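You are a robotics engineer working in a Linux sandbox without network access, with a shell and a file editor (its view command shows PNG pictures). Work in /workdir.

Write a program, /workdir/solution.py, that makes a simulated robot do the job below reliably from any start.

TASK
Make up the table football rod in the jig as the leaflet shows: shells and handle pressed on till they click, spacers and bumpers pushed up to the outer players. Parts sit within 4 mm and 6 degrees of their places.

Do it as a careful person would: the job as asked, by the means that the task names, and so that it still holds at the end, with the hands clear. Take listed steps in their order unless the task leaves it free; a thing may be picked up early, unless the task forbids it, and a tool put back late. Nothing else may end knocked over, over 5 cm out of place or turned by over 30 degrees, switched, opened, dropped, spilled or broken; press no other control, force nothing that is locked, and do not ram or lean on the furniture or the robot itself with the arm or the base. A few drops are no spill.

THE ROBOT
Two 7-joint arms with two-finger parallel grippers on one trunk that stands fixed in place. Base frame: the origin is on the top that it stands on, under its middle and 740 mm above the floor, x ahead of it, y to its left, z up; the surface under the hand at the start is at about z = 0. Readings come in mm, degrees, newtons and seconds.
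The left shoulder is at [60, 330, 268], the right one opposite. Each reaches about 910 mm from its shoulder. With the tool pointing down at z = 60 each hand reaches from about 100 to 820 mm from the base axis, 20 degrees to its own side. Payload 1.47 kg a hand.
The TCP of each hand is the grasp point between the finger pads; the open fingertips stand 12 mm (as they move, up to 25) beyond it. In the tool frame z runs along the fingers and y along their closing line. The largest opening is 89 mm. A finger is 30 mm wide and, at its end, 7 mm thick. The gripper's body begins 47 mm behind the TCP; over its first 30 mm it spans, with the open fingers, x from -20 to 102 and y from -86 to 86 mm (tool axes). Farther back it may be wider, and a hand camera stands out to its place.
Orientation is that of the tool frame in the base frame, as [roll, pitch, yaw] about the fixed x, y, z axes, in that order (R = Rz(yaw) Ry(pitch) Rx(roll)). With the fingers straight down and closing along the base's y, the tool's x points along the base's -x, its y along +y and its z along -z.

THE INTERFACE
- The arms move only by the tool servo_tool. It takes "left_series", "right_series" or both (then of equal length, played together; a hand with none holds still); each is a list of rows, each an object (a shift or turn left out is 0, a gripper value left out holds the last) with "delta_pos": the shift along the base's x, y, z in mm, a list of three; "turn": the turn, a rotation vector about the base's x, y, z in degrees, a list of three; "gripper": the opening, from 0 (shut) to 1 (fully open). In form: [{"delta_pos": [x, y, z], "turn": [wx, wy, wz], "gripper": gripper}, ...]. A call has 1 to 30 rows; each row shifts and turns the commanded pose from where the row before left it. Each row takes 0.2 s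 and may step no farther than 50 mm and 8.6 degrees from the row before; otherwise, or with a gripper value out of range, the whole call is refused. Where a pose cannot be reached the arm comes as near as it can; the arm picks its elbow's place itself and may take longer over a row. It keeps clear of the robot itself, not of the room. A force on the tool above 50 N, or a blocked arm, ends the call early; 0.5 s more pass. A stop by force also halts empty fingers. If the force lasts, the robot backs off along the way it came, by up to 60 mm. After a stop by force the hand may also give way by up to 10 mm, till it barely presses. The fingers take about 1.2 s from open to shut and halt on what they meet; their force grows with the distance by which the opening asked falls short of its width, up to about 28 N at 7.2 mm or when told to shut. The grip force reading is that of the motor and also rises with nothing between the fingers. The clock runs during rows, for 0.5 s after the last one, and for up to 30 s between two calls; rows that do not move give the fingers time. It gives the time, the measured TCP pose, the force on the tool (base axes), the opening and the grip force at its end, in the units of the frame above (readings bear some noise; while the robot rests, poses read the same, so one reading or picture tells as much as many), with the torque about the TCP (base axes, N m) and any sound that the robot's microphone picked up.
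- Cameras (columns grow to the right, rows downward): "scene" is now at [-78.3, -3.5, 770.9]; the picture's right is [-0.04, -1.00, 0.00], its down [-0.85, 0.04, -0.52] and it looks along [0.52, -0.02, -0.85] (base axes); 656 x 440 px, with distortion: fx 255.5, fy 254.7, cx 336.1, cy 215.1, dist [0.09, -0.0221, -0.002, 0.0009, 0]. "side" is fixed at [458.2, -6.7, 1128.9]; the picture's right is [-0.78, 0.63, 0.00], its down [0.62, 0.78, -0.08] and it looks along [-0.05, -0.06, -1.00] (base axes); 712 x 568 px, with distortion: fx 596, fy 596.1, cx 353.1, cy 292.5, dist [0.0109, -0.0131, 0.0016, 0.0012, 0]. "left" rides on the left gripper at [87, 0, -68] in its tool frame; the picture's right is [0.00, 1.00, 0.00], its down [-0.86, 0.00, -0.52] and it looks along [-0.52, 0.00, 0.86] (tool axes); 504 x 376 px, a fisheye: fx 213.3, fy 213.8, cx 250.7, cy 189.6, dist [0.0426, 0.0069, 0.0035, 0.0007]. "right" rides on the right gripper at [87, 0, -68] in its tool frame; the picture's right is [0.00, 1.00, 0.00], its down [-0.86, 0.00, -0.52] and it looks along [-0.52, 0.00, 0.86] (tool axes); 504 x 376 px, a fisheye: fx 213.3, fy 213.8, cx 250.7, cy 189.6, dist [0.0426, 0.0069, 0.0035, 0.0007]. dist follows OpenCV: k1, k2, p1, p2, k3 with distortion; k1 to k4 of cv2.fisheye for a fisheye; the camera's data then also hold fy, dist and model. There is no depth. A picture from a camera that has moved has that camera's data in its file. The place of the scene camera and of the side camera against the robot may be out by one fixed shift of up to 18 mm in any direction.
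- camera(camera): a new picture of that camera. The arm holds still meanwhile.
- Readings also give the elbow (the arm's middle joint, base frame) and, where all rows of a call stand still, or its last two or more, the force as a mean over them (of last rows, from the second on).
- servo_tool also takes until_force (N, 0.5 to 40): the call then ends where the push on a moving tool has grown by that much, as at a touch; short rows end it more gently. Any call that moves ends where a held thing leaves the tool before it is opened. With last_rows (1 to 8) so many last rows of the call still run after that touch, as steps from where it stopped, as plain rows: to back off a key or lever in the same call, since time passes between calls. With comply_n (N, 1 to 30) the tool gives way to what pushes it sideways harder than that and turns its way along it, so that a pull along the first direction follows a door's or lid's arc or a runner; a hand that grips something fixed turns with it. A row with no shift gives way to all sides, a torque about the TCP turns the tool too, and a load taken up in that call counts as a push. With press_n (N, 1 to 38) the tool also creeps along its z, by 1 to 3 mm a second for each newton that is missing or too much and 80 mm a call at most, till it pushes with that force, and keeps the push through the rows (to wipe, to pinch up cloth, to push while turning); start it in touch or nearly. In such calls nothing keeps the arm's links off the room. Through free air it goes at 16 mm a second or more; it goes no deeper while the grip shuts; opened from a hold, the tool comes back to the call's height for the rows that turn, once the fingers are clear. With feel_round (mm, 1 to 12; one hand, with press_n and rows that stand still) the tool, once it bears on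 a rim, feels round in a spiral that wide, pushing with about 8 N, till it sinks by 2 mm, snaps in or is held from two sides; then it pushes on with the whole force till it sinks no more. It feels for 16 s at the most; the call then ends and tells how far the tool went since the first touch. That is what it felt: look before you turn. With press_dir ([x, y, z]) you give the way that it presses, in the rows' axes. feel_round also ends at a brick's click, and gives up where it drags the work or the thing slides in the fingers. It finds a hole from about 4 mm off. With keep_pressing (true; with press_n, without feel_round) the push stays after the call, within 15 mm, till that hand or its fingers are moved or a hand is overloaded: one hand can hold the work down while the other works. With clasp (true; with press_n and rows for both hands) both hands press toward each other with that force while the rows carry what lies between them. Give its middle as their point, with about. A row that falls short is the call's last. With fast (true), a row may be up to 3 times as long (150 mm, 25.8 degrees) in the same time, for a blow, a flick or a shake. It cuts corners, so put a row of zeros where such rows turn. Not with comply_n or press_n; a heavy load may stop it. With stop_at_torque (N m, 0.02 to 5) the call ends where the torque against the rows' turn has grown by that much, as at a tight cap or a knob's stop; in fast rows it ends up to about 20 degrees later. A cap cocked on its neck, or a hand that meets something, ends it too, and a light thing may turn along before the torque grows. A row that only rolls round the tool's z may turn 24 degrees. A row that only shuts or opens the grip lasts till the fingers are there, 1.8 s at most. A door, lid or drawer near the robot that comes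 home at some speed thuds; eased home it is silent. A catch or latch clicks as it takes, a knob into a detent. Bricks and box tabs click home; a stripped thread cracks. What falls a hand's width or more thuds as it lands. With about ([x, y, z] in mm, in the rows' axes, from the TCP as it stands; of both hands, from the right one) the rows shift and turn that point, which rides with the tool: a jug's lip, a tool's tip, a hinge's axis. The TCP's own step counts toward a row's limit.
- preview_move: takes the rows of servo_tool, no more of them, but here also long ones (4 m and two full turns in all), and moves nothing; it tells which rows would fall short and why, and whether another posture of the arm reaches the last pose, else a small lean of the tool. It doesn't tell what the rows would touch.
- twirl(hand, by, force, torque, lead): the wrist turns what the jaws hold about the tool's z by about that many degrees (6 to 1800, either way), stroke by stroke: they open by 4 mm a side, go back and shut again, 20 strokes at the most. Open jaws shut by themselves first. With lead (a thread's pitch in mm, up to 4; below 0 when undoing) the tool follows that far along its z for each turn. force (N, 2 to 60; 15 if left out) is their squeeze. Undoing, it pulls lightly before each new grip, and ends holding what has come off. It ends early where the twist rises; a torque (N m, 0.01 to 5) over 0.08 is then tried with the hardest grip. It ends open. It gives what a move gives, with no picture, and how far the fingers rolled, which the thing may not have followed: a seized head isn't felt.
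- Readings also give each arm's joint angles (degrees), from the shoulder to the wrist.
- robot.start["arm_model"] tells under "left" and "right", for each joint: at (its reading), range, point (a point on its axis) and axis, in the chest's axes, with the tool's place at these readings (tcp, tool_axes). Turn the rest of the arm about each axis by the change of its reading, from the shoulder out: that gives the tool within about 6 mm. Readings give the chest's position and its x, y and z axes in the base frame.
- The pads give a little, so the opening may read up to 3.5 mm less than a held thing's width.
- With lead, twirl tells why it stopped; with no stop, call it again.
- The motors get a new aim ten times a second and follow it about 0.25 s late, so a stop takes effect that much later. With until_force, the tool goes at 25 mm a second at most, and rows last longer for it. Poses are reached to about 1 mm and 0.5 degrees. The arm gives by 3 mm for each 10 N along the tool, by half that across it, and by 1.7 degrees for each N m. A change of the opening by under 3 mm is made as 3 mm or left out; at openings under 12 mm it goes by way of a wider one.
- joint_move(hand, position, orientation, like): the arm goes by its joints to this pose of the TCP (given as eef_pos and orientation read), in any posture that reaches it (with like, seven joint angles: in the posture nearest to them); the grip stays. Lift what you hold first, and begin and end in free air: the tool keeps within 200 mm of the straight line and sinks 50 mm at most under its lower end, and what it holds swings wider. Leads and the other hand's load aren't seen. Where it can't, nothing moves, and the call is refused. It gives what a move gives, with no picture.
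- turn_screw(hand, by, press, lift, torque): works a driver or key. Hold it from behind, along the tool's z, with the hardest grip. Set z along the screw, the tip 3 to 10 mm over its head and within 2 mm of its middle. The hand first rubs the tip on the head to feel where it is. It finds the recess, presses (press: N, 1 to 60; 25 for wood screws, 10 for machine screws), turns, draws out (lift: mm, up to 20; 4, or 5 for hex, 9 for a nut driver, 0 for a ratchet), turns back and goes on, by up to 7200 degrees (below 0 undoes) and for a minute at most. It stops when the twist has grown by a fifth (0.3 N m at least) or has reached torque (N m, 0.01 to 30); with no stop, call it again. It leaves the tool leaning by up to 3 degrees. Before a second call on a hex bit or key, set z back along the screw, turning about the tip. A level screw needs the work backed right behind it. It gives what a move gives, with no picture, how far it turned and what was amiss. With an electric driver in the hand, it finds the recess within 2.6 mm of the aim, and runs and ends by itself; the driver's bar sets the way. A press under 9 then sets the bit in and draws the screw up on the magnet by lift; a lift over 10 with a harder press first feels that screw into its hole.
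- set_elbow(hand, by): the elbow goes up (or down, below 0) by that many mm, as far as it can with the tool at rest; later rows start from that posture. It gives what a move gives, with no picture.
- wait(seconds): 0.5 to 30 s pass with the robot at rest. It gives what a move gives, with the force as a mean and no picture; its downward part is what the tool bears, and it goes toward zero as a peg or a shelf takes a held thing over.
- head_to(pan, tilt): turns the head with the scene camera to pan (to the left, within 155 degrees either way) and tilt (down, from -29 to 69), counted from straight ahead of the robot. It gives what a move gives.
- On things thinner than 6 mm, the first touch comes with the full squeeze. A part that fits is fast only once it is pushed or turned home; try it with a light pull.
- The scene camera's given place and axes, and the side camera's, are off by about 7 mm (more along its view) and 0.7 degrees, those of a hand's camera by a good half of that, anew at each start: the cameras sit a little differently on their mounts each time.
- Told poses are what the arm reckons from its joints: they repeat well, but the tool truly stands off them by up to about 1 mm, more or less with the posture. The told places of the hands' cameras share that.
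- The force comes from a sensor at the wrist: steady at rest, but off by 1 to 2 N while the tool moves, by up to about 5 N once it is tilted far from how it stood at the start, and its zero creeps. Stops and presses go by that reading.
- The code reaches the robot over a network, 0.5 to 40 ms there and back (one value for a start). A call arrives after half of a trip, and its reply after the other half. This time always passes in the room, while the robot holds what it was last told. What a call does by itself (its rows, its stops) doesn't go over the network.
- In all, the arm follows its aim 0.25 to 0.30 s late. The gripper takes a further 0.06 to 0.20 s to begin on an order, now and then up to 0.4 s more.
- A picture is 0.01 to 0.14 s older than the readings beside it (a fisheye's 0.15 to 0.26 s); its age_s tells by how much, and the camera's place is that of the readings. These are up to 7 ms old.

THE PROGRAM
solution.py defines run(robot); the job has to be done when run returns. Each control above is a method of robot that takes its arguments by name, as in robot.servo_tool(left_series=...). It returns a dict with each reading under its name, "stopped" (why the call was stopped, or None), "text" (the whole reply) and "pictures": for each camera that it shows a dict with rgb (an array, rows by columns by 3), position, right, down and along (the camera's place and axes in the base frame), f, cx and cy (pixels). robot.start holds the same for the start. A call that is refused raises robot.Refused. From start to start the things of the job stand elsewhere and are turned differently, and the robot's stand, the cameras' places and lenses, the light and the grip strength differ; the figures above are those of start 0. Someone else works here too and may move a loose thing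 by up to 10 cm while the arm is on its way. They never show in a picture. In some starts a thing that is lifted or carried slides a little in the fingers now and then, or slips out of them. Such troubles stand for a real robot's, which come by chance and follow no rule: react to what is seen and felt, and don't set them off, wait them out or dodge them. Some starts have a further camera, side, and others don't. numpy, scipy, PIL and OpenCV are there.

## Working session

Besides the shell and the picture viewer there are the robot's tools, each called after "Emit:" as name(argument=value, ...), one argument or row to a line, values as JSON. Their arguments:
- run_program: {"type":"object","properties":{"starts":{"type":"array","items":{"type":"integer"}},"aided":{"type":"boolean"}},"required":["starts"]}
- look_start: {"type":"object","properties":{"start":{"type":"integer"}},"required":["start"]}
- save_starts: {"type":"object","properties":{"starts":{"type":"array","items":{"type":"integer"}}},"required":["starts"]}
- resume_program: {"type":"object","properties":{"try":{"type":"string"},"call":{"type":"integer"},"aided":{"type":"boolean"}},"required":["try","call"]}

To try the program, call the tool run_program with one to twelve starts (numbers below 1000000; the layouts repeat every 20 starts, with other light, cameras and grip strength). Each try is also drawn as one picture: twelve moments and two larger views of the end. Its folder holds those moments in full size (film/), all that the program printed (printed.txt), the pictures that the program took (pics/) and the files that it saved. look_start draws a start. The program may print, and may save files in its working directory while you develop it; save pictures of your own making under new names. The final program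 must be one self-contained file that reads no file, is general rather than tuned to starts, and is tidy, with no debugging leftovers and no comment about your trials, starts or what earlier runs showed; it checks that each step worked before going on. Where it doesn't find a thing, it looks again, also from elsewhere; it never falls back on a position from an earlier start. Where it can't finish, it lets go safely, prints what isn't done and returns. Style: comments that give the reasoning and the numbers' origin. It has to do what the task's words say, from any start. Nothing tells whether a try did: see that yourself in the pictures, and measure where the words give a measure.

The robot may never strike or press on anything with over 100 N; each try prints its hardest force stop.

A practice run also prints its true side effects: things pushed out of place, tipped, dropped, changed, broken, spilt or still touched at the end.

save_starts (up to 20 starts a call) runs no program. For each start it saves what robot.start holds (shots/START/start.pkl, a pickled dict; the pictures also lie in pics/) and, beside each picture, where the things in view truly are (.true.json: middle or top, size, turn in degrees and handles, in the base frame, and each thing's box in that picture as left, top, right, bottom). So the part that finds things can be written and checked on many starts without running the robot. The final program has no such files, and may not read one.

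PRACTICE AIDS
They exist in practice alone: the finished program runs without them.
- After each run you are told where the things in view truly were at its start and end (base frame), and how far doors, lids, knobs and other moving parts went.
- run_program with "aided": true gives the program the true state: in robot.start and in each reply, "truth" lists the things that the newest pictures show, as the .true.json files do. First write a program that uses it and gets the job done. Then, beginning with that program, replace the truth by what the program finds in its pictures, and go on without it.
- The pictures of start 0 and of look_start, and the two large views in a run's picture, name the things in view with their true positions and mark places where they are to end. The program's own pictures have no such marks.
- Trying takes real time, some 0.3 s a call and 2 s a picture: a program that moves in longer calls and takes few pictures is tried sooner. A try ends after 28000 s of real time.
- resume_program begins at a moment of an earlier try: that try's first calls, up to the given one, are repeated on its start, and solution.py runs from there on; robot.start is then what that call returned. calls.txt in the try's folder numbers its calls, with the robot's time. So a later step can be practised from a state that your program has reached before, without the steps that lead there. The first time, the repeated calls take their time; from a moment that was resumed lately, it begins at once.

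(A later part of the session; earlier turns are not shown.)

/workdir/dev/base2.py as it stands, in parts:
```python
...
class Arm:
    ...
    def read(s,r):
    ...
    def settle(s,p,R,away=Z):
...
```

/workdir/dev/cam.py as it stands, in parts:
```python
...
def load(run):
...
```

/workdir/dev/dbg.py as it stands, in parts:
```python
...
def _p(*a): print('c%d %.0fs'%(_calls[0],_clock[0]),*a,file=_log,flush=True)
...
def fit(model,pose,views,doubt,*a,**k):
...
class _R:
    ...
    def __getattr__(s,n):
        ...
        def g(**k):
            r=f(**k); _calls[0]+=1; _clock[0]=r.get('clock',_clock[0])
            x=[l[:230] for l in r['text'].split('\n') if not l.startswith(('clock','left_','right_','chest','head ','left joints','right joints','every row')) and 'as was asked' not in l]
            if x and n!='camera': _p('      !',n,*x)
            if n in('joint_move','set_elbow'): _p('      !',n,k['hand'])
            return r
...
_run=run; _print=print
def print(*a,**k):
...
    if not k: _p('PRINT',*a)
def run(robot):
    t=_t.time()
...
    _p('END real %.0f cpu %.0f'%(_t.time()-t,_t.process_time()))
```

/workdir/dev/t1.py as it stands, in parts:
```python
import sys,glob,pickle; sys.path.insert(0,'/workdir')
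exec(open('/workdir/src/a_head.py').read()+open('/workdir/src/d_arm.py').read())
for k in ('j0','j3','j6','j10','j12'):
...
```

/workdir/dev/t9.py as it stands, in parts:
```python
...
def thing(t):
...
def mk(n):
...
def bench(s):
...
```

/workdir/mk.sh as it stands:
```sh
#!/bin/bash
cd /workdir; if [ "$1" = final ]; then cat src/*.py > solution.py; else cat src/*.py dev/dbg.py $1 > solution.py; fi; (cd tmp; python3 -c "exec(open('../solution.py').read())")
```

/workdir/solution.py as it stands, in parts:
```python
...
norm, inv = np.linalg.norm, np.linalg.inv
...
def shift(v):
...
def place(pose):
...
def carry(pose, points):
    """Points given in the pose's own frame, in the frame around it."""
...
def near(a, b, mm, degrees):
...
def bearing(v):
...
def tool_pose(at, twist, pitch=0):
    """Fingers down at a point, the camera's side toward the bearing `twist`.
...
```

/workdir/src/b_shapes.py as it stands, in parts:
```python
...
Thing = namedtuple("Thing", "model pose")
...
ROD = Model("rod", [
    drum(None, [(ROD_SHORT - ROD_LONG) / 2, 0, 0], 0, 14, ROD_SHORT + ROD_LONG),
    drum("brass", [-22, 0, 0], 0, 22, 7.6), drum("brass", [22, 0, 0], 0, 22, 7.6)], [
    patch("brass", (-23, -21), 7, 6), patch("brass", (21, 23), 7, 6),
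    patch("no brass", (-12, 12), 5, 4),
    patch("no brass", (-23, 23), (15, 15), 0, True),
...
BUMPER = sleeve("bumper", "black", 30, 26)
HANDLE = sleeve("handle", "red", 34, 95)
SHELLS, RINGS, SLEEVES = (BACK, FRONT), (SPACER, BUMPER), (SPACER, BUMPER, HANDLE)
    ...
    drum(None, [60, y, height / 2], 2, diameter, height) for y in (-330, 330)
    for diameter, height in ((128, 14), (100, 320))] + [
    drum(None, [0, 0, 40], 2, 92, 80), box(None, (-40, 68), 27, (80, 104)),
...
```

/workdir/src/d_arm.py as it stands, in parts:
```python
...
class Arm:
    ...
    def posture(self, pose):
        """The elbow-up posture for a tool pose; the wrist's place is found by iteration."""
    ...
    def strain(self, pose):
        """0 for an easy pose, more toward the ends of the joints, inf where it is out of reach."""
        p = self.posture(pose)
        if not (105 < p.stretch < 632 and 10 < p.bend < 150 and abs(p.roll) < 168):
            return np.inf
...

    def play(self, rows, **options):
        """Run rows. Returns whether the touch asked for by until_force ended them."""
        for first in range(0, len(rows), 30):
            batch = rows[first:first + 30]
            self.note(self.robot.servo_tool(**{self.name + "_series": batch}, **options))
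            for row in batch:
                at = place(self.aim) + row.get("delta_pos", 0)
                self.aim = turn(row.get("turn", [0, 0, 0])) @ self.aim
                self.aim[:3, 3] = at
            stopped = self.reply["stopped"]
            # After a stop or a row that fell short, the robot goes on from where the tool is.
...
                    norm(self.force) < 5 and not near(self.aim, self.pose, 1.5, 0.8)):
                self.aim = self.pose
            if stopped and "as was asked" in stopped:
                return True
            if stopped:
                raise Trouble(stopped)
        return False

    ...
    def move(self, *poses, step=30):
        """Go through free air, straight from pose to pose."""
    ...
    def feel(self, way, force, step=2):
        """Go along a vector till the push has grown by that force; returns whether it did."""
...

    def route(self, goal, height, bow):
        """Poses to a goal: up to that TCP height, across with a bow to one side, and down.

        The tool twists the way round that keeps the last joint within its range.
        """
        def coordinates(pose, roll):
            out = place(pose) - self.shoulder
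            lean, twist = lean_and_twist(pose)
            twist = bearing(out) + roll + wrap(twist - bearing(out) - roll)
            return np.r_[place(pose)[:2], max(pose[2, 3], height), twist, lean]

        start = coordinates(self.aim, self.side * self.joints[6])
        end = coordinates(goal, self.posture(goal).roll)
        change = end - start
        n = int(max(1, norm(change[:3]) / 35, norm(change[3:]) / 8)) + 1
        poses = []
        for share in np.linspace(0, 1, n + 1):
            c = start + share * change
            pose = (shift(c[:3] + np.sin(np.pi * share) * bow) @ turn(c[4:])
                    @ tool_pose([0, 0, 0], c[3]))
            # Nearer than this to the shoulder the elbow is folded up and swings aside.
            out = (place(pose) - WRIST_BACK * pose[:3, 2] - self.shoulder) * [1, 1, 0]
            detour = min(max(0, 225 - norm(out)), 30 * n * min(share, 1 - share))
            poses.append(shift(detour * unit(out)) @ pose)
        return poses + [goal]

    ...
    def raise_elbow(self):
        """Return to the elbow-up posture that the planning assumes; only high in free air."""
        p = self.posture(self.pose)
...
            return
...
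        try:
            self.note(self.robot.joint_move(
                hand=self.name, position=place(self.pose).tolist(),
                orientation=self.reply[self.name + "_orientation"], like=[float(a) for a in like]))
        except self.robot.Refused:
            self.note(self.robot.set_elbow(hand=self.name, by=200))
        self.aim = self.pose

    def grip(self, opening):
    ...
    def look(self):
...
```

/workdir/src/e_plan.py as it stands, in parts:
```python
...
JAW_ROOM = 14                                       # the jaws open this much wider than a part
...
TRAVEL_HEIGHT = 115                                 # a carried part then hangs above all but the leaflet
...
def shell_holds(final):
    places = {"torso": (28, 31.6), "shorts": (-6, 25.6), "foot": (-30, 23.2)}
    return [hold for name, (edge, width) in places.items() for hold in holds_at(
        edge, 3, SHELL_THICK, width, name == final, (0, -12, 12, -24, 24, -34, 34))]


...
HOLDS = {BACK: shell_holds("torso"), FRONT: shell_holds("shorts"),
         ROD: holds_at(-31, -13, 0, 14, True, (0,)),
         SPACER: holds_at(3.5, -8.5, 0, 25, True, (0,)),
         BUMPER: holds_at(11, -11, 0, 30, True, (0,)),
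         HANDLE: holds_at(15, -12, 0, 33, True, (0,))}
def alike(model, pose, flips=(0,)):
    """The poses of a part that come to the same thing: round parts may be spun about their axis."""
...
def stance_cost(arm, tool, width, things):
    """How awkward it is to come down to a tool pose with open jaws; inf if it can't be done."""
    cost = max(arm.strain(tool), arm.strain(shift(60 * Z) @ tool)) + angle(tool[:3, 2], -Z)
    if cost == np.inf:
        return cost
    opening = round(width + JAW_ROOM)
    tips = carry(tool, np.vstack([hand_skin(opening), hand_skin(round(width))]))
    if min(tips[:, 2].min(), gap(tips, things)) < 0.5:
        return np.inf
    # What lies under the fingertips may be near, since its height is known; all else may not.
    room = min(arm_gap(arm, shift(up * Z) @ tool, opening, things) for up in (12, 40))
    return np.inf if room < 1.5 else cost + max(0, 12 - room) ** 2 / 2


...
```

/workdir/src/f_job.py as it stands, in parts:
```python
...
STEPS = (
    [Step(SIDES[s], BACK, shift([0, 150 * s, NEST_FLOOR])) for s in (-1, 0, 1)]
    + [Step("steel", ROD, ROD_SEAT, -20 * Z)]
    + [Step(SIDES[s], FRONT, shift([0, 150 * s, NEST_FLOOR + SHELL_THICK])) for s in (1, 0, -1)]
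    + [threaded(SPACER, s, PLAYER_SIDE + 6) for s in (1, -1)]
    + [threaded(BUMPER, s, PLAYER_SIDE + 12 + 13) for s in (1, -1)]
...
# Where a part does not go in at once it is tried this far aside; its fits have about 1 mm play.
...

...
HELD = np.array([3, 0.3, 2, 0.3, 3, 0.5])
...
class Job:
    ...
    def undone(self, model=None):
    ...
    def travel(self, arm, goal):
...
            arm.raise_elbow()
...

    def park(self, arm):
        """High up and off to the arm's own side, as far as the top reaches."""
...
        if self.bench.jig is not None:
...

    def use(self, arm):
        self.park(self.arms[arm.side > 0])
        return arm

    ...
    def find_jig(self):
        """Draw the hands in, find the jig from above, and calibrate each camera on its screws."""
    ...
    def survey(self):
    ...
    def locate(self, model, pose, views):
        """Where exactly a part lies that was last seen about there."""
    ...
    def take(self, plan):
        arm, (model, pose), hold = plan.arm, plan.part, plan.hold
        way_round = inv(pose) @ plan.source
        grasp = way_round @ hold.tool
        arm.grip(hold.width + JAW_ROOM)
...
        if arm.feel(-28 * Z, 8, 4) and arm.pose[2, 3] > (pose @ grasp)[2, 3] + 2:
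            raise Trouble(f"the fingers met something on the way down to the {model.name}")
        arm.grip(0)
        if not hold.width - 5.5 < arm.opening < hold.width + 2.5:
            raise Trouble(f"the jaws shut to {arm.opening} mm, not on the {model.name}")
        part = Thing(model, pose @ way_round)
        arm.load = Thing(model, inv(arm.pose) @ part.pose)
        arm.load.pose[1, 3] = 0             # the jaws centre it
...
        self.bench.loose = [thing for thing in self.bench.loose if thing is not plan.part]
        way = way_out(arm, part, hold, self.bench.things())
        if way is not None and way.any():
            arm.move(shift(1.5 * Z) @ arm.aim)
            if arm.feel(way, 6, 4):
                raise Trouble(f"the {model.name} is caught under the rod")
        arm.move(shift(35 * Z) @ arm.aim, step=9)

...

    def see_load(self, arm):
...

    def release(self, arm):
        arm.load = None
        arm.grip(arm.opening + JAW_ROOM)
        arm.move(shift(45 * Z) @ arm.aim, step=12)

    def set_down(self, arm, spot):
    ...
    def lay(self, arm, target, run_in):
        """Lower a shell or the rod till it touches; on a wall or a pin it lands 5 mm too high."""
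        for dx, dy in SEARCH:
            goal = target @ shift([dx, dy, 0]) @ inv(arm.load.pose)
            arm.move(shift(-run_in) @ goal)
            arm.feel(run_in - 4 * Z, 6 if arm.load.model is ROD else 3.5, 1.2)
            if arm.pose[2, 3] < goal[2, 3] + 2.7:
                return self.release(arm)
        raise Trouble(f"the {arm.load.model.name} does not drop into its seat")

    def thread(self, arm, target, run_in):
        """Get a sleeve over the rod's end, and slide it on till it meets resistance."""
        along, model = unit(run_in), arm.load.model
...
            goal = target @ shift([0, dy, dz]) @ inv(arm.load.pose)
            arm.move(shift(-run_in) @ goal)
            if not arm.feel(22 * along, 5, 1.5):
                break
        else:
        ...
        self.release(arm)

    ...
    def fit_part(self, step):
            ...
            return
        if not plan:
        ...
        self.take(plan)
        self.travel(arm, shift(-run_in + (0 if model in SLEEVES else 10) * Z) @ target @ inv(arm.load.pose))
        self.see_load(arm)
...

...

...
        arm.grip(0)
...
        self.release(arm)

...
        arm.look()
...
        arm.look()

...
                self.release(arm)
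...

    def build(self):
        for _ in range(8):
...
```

```bash
cd /workdir
python3 - <<'E'
p='src/d_arm.py'; s=open(p).read()
a=s.index("    def settle(self"); b=s.index("    def route(self")
s=s[:a]+s[b:]
s=s.replace('''        return (max(0, 150 - p.stretch) + max(0, p.stretch - 590) + 2 * max(0, 20 - p.bend)
                + max(0, abs(p.roll) - 150)) / 2
''','''        folded = 100 * (p.stretch < 135)    # the elbow is at its end; only swinging it aside helps
        return folded + (max(0, 160 - p.stretch) + max(0, p.stretch - 590)
                         + 2 * max(0, 20 - p.bend) + max(0, abs(p.roll) - 150)) / 2
''')
s=s.replace('''        if abs(self.joints[2]) < 30:
            return
        p = self.posture(self.pose)
        like = [-self.side * bearing(p.wrist - self.shoulder), -30, 0, 150, 0, p.bend,
                self.side * p.roll]
''','''        p = self.posture(self.pose)
        if norm(self.reply[self.name + "_elbow"] - p.elbow) < 50 or p.stretch < 135:
            return
        like = [-self.side * bearing(p.wrist - self.shoulder), self.joints[1], 0, self.joints[3], 0,
                p.bend, self.side * p.roll]
''')
s=s.replace('''            if stopped or (norm''','''            if stopped or "as far as the arm can" in self.reply["text"] or (
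                    norm''')
open(p,'w').write(s)

p='src/e_plan.py'; s=open(p).read()
s=s.replace("(0, -12, 12, -24, 24))]","(0, -12, 12, -24, 24, -34, 34))]")
s=s.replace("cost = arm.strain(tool) + arm.strain(shift(60 * Z) @ tool) +","cost = max(arm.strain(tool), arm.strain(shift(60 * Z) @ tool)) +")
open(p,'w').write(s)
p='src/b_shapes.py'; s=open(p).read()
s=s.replace("((128, 14), (96, 200))","((128, 14), (100, 320))")
open(p,'w').write(s)

p='src/f_job.py'; s=open(p).read()
s=s.replace('''        if not near(arm.pose, goal, 1, 1):
            arm.move(*self.bench.route(arm, goal))
''','''        if not near(arm.pose, goal, 1.5, 1):
            arm.move(*self.bench.route(arm, goal)[:-1], step=45)
            arm.raise_elbow()
            if not near(arm.pose, goal, 1.5, 1):
                arm.move(goal)
''')
a=s.index("        y = arm.shoulder[1]\n"); b=s.index("    def use(self")
s=s[:a]+'''        x, y = 400, arm.shoulder[1]
        if self.bench.jig is not None:
            x, y, _ = carry(self.bench.jig, [250, 510 * arm.side, 0])
        self.travel(arm, tool_pose([x, arm.side * np.clip(arm.side * y, 330, 620), 330], 0))

'''+s[b:]
s=s.replace('''        self.travel(arm, shift(80 * Z) @ pose @ grasp)
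        views = []
        for height in (80, 30):
            arm.settle(shift(height * Z) @ pose @ grasp)
            views.append(arm.look())
            pose = self.locate(model, pose, views)
        arm.settle(shift(28 * Z) @ pose @ grasp)
''','''        self.travel(arm, shift(40 * Z) @ pose @ grasp)
        pose = self.locate(model, pose, [arm.look()])
        arm.move(shift(28 * Z) @ pose @ grasp)
''')
s=s.replace('''        self.bench.loose = [thing for thing in self.bench.loose if thing is not plan.part]
''','''        self.source, self.first_sight = part.pose, self.sight(arm)
        self.bench.loose = [thing for thing in self.bench.loose if thing is not plan.part]
''')
a=s.index("    def see_load(self"); b=s.index("    def release(self")
s=s[:a]+'''    def sight(self, arm):
        """The load's pose in the tool frame as the camera sees it."""
        pose, share = fit(arm.load.model, arm.pose @ arm.load.pose, [arm.look()], HELD)
        return inv(arm.pose) @ pose

    def see_load(self, arm):
        """Allow for a slide in the jaws. Two sights are compared, so that their bias cancels."""
        slid = self.sight(arm) @ inv(self.first_sight) @ arm.load.pose
        if not near(slid, arm.load.pose, 1.2, 2) and arm.load.model not in SLEEVES:
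            arm.load = Thing(arm.load.model, slid)

'''+s[b:]
s=s.replace('''            arm.settle(shift(-run_in) @ goal)
''','''            arm.move(shift(-run_in) @ goal)
''').replace('''                return self.release(arm)
            arm.move(shift(-run_in) @ goal)
''','''                return self.release(arm)
''').replace("arm.settle(shift(-run_in) @ goal, -along)","arm.move(shift(-run_in) @ goal)").replace('''                break
            arm.move(shift(-run_in) @ goal)
''','''                break
''')
s=s.replace('''SEARCH = 1.3 * np.array([(0, 0), (1, 0), (-1, 0), (0, 1), (0, -1), (1, 1), (-1, -1), (1, -1),
                         (-1, 1), (2, 0), (-2, 0), (0, 2), (0, -2)])''','''SEARCH = np.array([(0, 0), (-1, 0), (1, 0), (0, 1), (0, -1), (-2, 0), (2, 0), (1, 1), (-1, -1),
                   (1, -1), (-1, 1), (0, 2), (0, -2)])''')
s=s.replace("for dz, dy in SEARCH:","for dz, dy in 2 * SEARCH:")
s=s.replace("shift(-run_in + 10 * Z) @ target","shift(-run_in + (0 if model in SLEEVES else 10) * Z) @ target")
a=s.index("    def build(self")
s=s[:a]+'''    def reach_for(self, step, back=0):
        """An arm and its pose for the jaws round a seated sleeve, or so far behind it."""
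        part, hold = self.done[step], HOLDS[step.model][0]
        things = [thing for thing in self.bench.things(but=part) if thing.model is not ROD]
        ways = [(stance_cost(arm, pose @ hold.tool, hold.width, things)
                 + norm(place(pose) - arm.shoulder) / 40, arm, pose @ hold.tool)
                for arm in self.arms for pose in alike(step.model, arm.jig @ step.seat @ shift(-back * X))]
        _, arm, tool = min(ways, key=lambda way: way[0])
        return self.use(arm), tool

    def centre_rod(self):
        """Pressing the handle on drives the rod to the end of its 3 mm of play; draw it back."""
        step = STEPS[-1]
        arm, tool = self.reach_for(step)
        arm.grip(HOLDS[HANDLE][0].width + JAW_ROOM)
        self.travel(arm, shift(30 * Z) @ tool)
        arm.feel(-30 * Z, 8, 4)
        arm.grip(0)
        arm.move(shift(-3 * (arm.jig @ step.seat)[:3, 0]) @ arm.aim)
        self.release(arm)

    def snug(self, step):
        """Straddle the rod behind a bumper and push the rings up to their player."""
        arm, tool = self.reach_for(step, 11 + BUMPER.half[0] + 10)
        along = (arm.jig @ step.seat)[:3, 0]
        arm.grip(20)
        self.travel(arm, shift(30 * Z) @ tool)
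        arm.look()
        arm.feel(-30 * Z, 5, 4)
        arm.feel(15 * along, 5, 1.2)
        arm.move(tool, shift(45 * Z) @ tool)
        arm.look()

    def let_go(self):
        """Put back what a hand still holds, and bring the hands up clear."""
        for arm in self.arms:
            arm.play([{}])
            if arm.load and arm.opening > 8:
                self.set_down(arm, self.source)
            elif arm.pose[2, 3] < TRAVEL_HEIGHT - 10:
                self.release(arm)
            arm.load = None

    def build(self):
        for _ in range(8):
            try:
                self.let_go()
                self.survey()
                while self.undone():
                    self.fit_part(self.undone()[0])
                self.centre_rod()
                for step in STEPS:
                    if step.model is BUMPER:
                        self.snug(step)
                return
            except Trouble as trouble:
                print(f"Looking again: {trouble}.")


def run(robot):
    job = Job(robot)
    job.find_jig()
    job.build()
    for arm in job.arms:
        job.park(arm)
'''
open(p,'w').write(s)
p='dev/dbg.py'; s=open(p).read()
s=s.replace("_p('      !',n,k)","_p('      !',n,k['hand'])").replace("    _print(*a,**k)\n","    _print(*[str(x)[:90] for x in a],**k)\n")
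s=s.replace("    t=_t.time(); _run(_R(robot)); _p(","""    t=_t.time()
    try: _run(_R(robot))
    except Exception as e:
        import traceback; _p(traceback.format_exc()); print('CRASH',e)
    _p(""")
open(p,'w').write(s)
E
./mk.sh; cd dev; (python3 t9.py 0 1 2 3 4 5 6 7 8 9 > ../tmp/o1 2>&1 &); python3 t9.py 10 11 12 13 14 15 16 17 18 19 > ../tmp/o2; sleep 10; cat ../tmp/o1 ../tmp/o2 | sed -E 's#/0>#>#g; s#/0\)#)#g; s# [LR][a-z]+:[1-3][0-9]\([-0-9>]+\) # . #g; s# [LR][a-z]+:[1-3][0-9]\([-0-9>]+\)( |$)# . #g'
```

```text
0 19 . . . . . Rfr:25(107>0)S20 Rfr:47(-90/12>0/12) . Rsp:35(90>90/15) . Rbu:33(90>90/15) . 
1 32 . . . STAGE[Rfr:33(94>90)[257. 172.]] . . . . . Rsp:37(86>90/15) . Rbu:36(86>90/15) Rha:40(86>90/15)
2 36 . . . STAGE[Lfr:20(-113>-90)[ 257. -310.]] . . . . . Rsp:39(90>90/15) . Rbu:41(90>90/15) Rha:45(90>90/15)
3 26 . . . . . Rfr:47(-29/12>180/12) . . . . Rbu:34(80>90/15) Rha:41(80>90/15)
4 20 . . . . . . Rfr:41(19/12>0/12) . Rsp:36(92>90/15) . Rbu:34(92>90/15) . 
5 25 Lba:57(-39/12>180/12) . . . . . Rfr:63(-54/24>0/24) . Rsp:38(95>90/15) . Rbu:38(95>90/15) Rha:41(95>90/15)
6 24 . . . . . . . . Rsp:37(96>90/15) . Rbu:36(96>90/15) Rha:40(96>90/15)
7 14 . . . . . . Rfr:40(-26/12>0/12) . Rsp:37(90>90/15) . Rbu:40(90>90/15) . 
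8 33 . . . STAGE[Rfr:33(-12>90)[392. 138.]] . . . . . Rsp:38(91>90/15) . Rbu:44(91>90/15) Rha:39(91>90/15)
9 19 . . . . . Rfr:21(-159>0)S20 Rfr:43(-27/12>0/12) . Rsp:37(88>90/15) . Rbu:35(88>90/15) . 
10 19 . . . . . . Rfr:66(7/24>0/24) . Rsp:37(92>90/15) . Rbu:43(92>90/15) Rha:38(92>90/15)
11 23 . . . . . . Lfr:71(-137/12>-0/12) . Rsp:35(86>90/15) . Rbu:33(86>90/15) . 
12 28 . Rba:47(-39>0) . STAGE[Rfr:12(30>0)S20[ 325. -344.]] . . . . . . . Rbu:34(89>90/15) Rha:41(89>90/15)
13 19 . . Lba:39(17/12>0/12) . . . . . . . Rbu:33(87>90/15) Rha:39(87>90/15)
14 22 STAGE[Lba:61(-23/24>-90/24)[190. 276.]] . . . . . . . . . . Rbu:34(90>90/15) Rha:39(90>90/15)
15 33 . . . STAGE[Lfr:45(-121>-90)[ 392. -207.]] . Rfr:52(-55/12>180/12) . . . Rsp:53(90>90/30) . Rbu:49(90>90/30) Rha:51(90>90/30)
16 33 . . Rba:58(67/12>180/12) STAGE[Rfr:30(-35>90)[392. 138.]] . . . . . Rsp:55(94>90/30) . Rbu:50(94>90/30) Rha:53(94>90/30)
17 25 . . Lba:38(-74/12>0/12) STAGE[Rfr:33(-25>-90)[ 358. -344.]] . Lfr:59(-50/12>0/12) . . . . . . Rha:27(90>90)
18 19 . . . . . . Rfr:45(-64/12>0/12) . Rsp:35(93>90/15) . Rbu:34(93>90/15) . 
19 23 . . . . . . . . . . Rbu:34(82>90/15) Rha:40(82>90/15)
```

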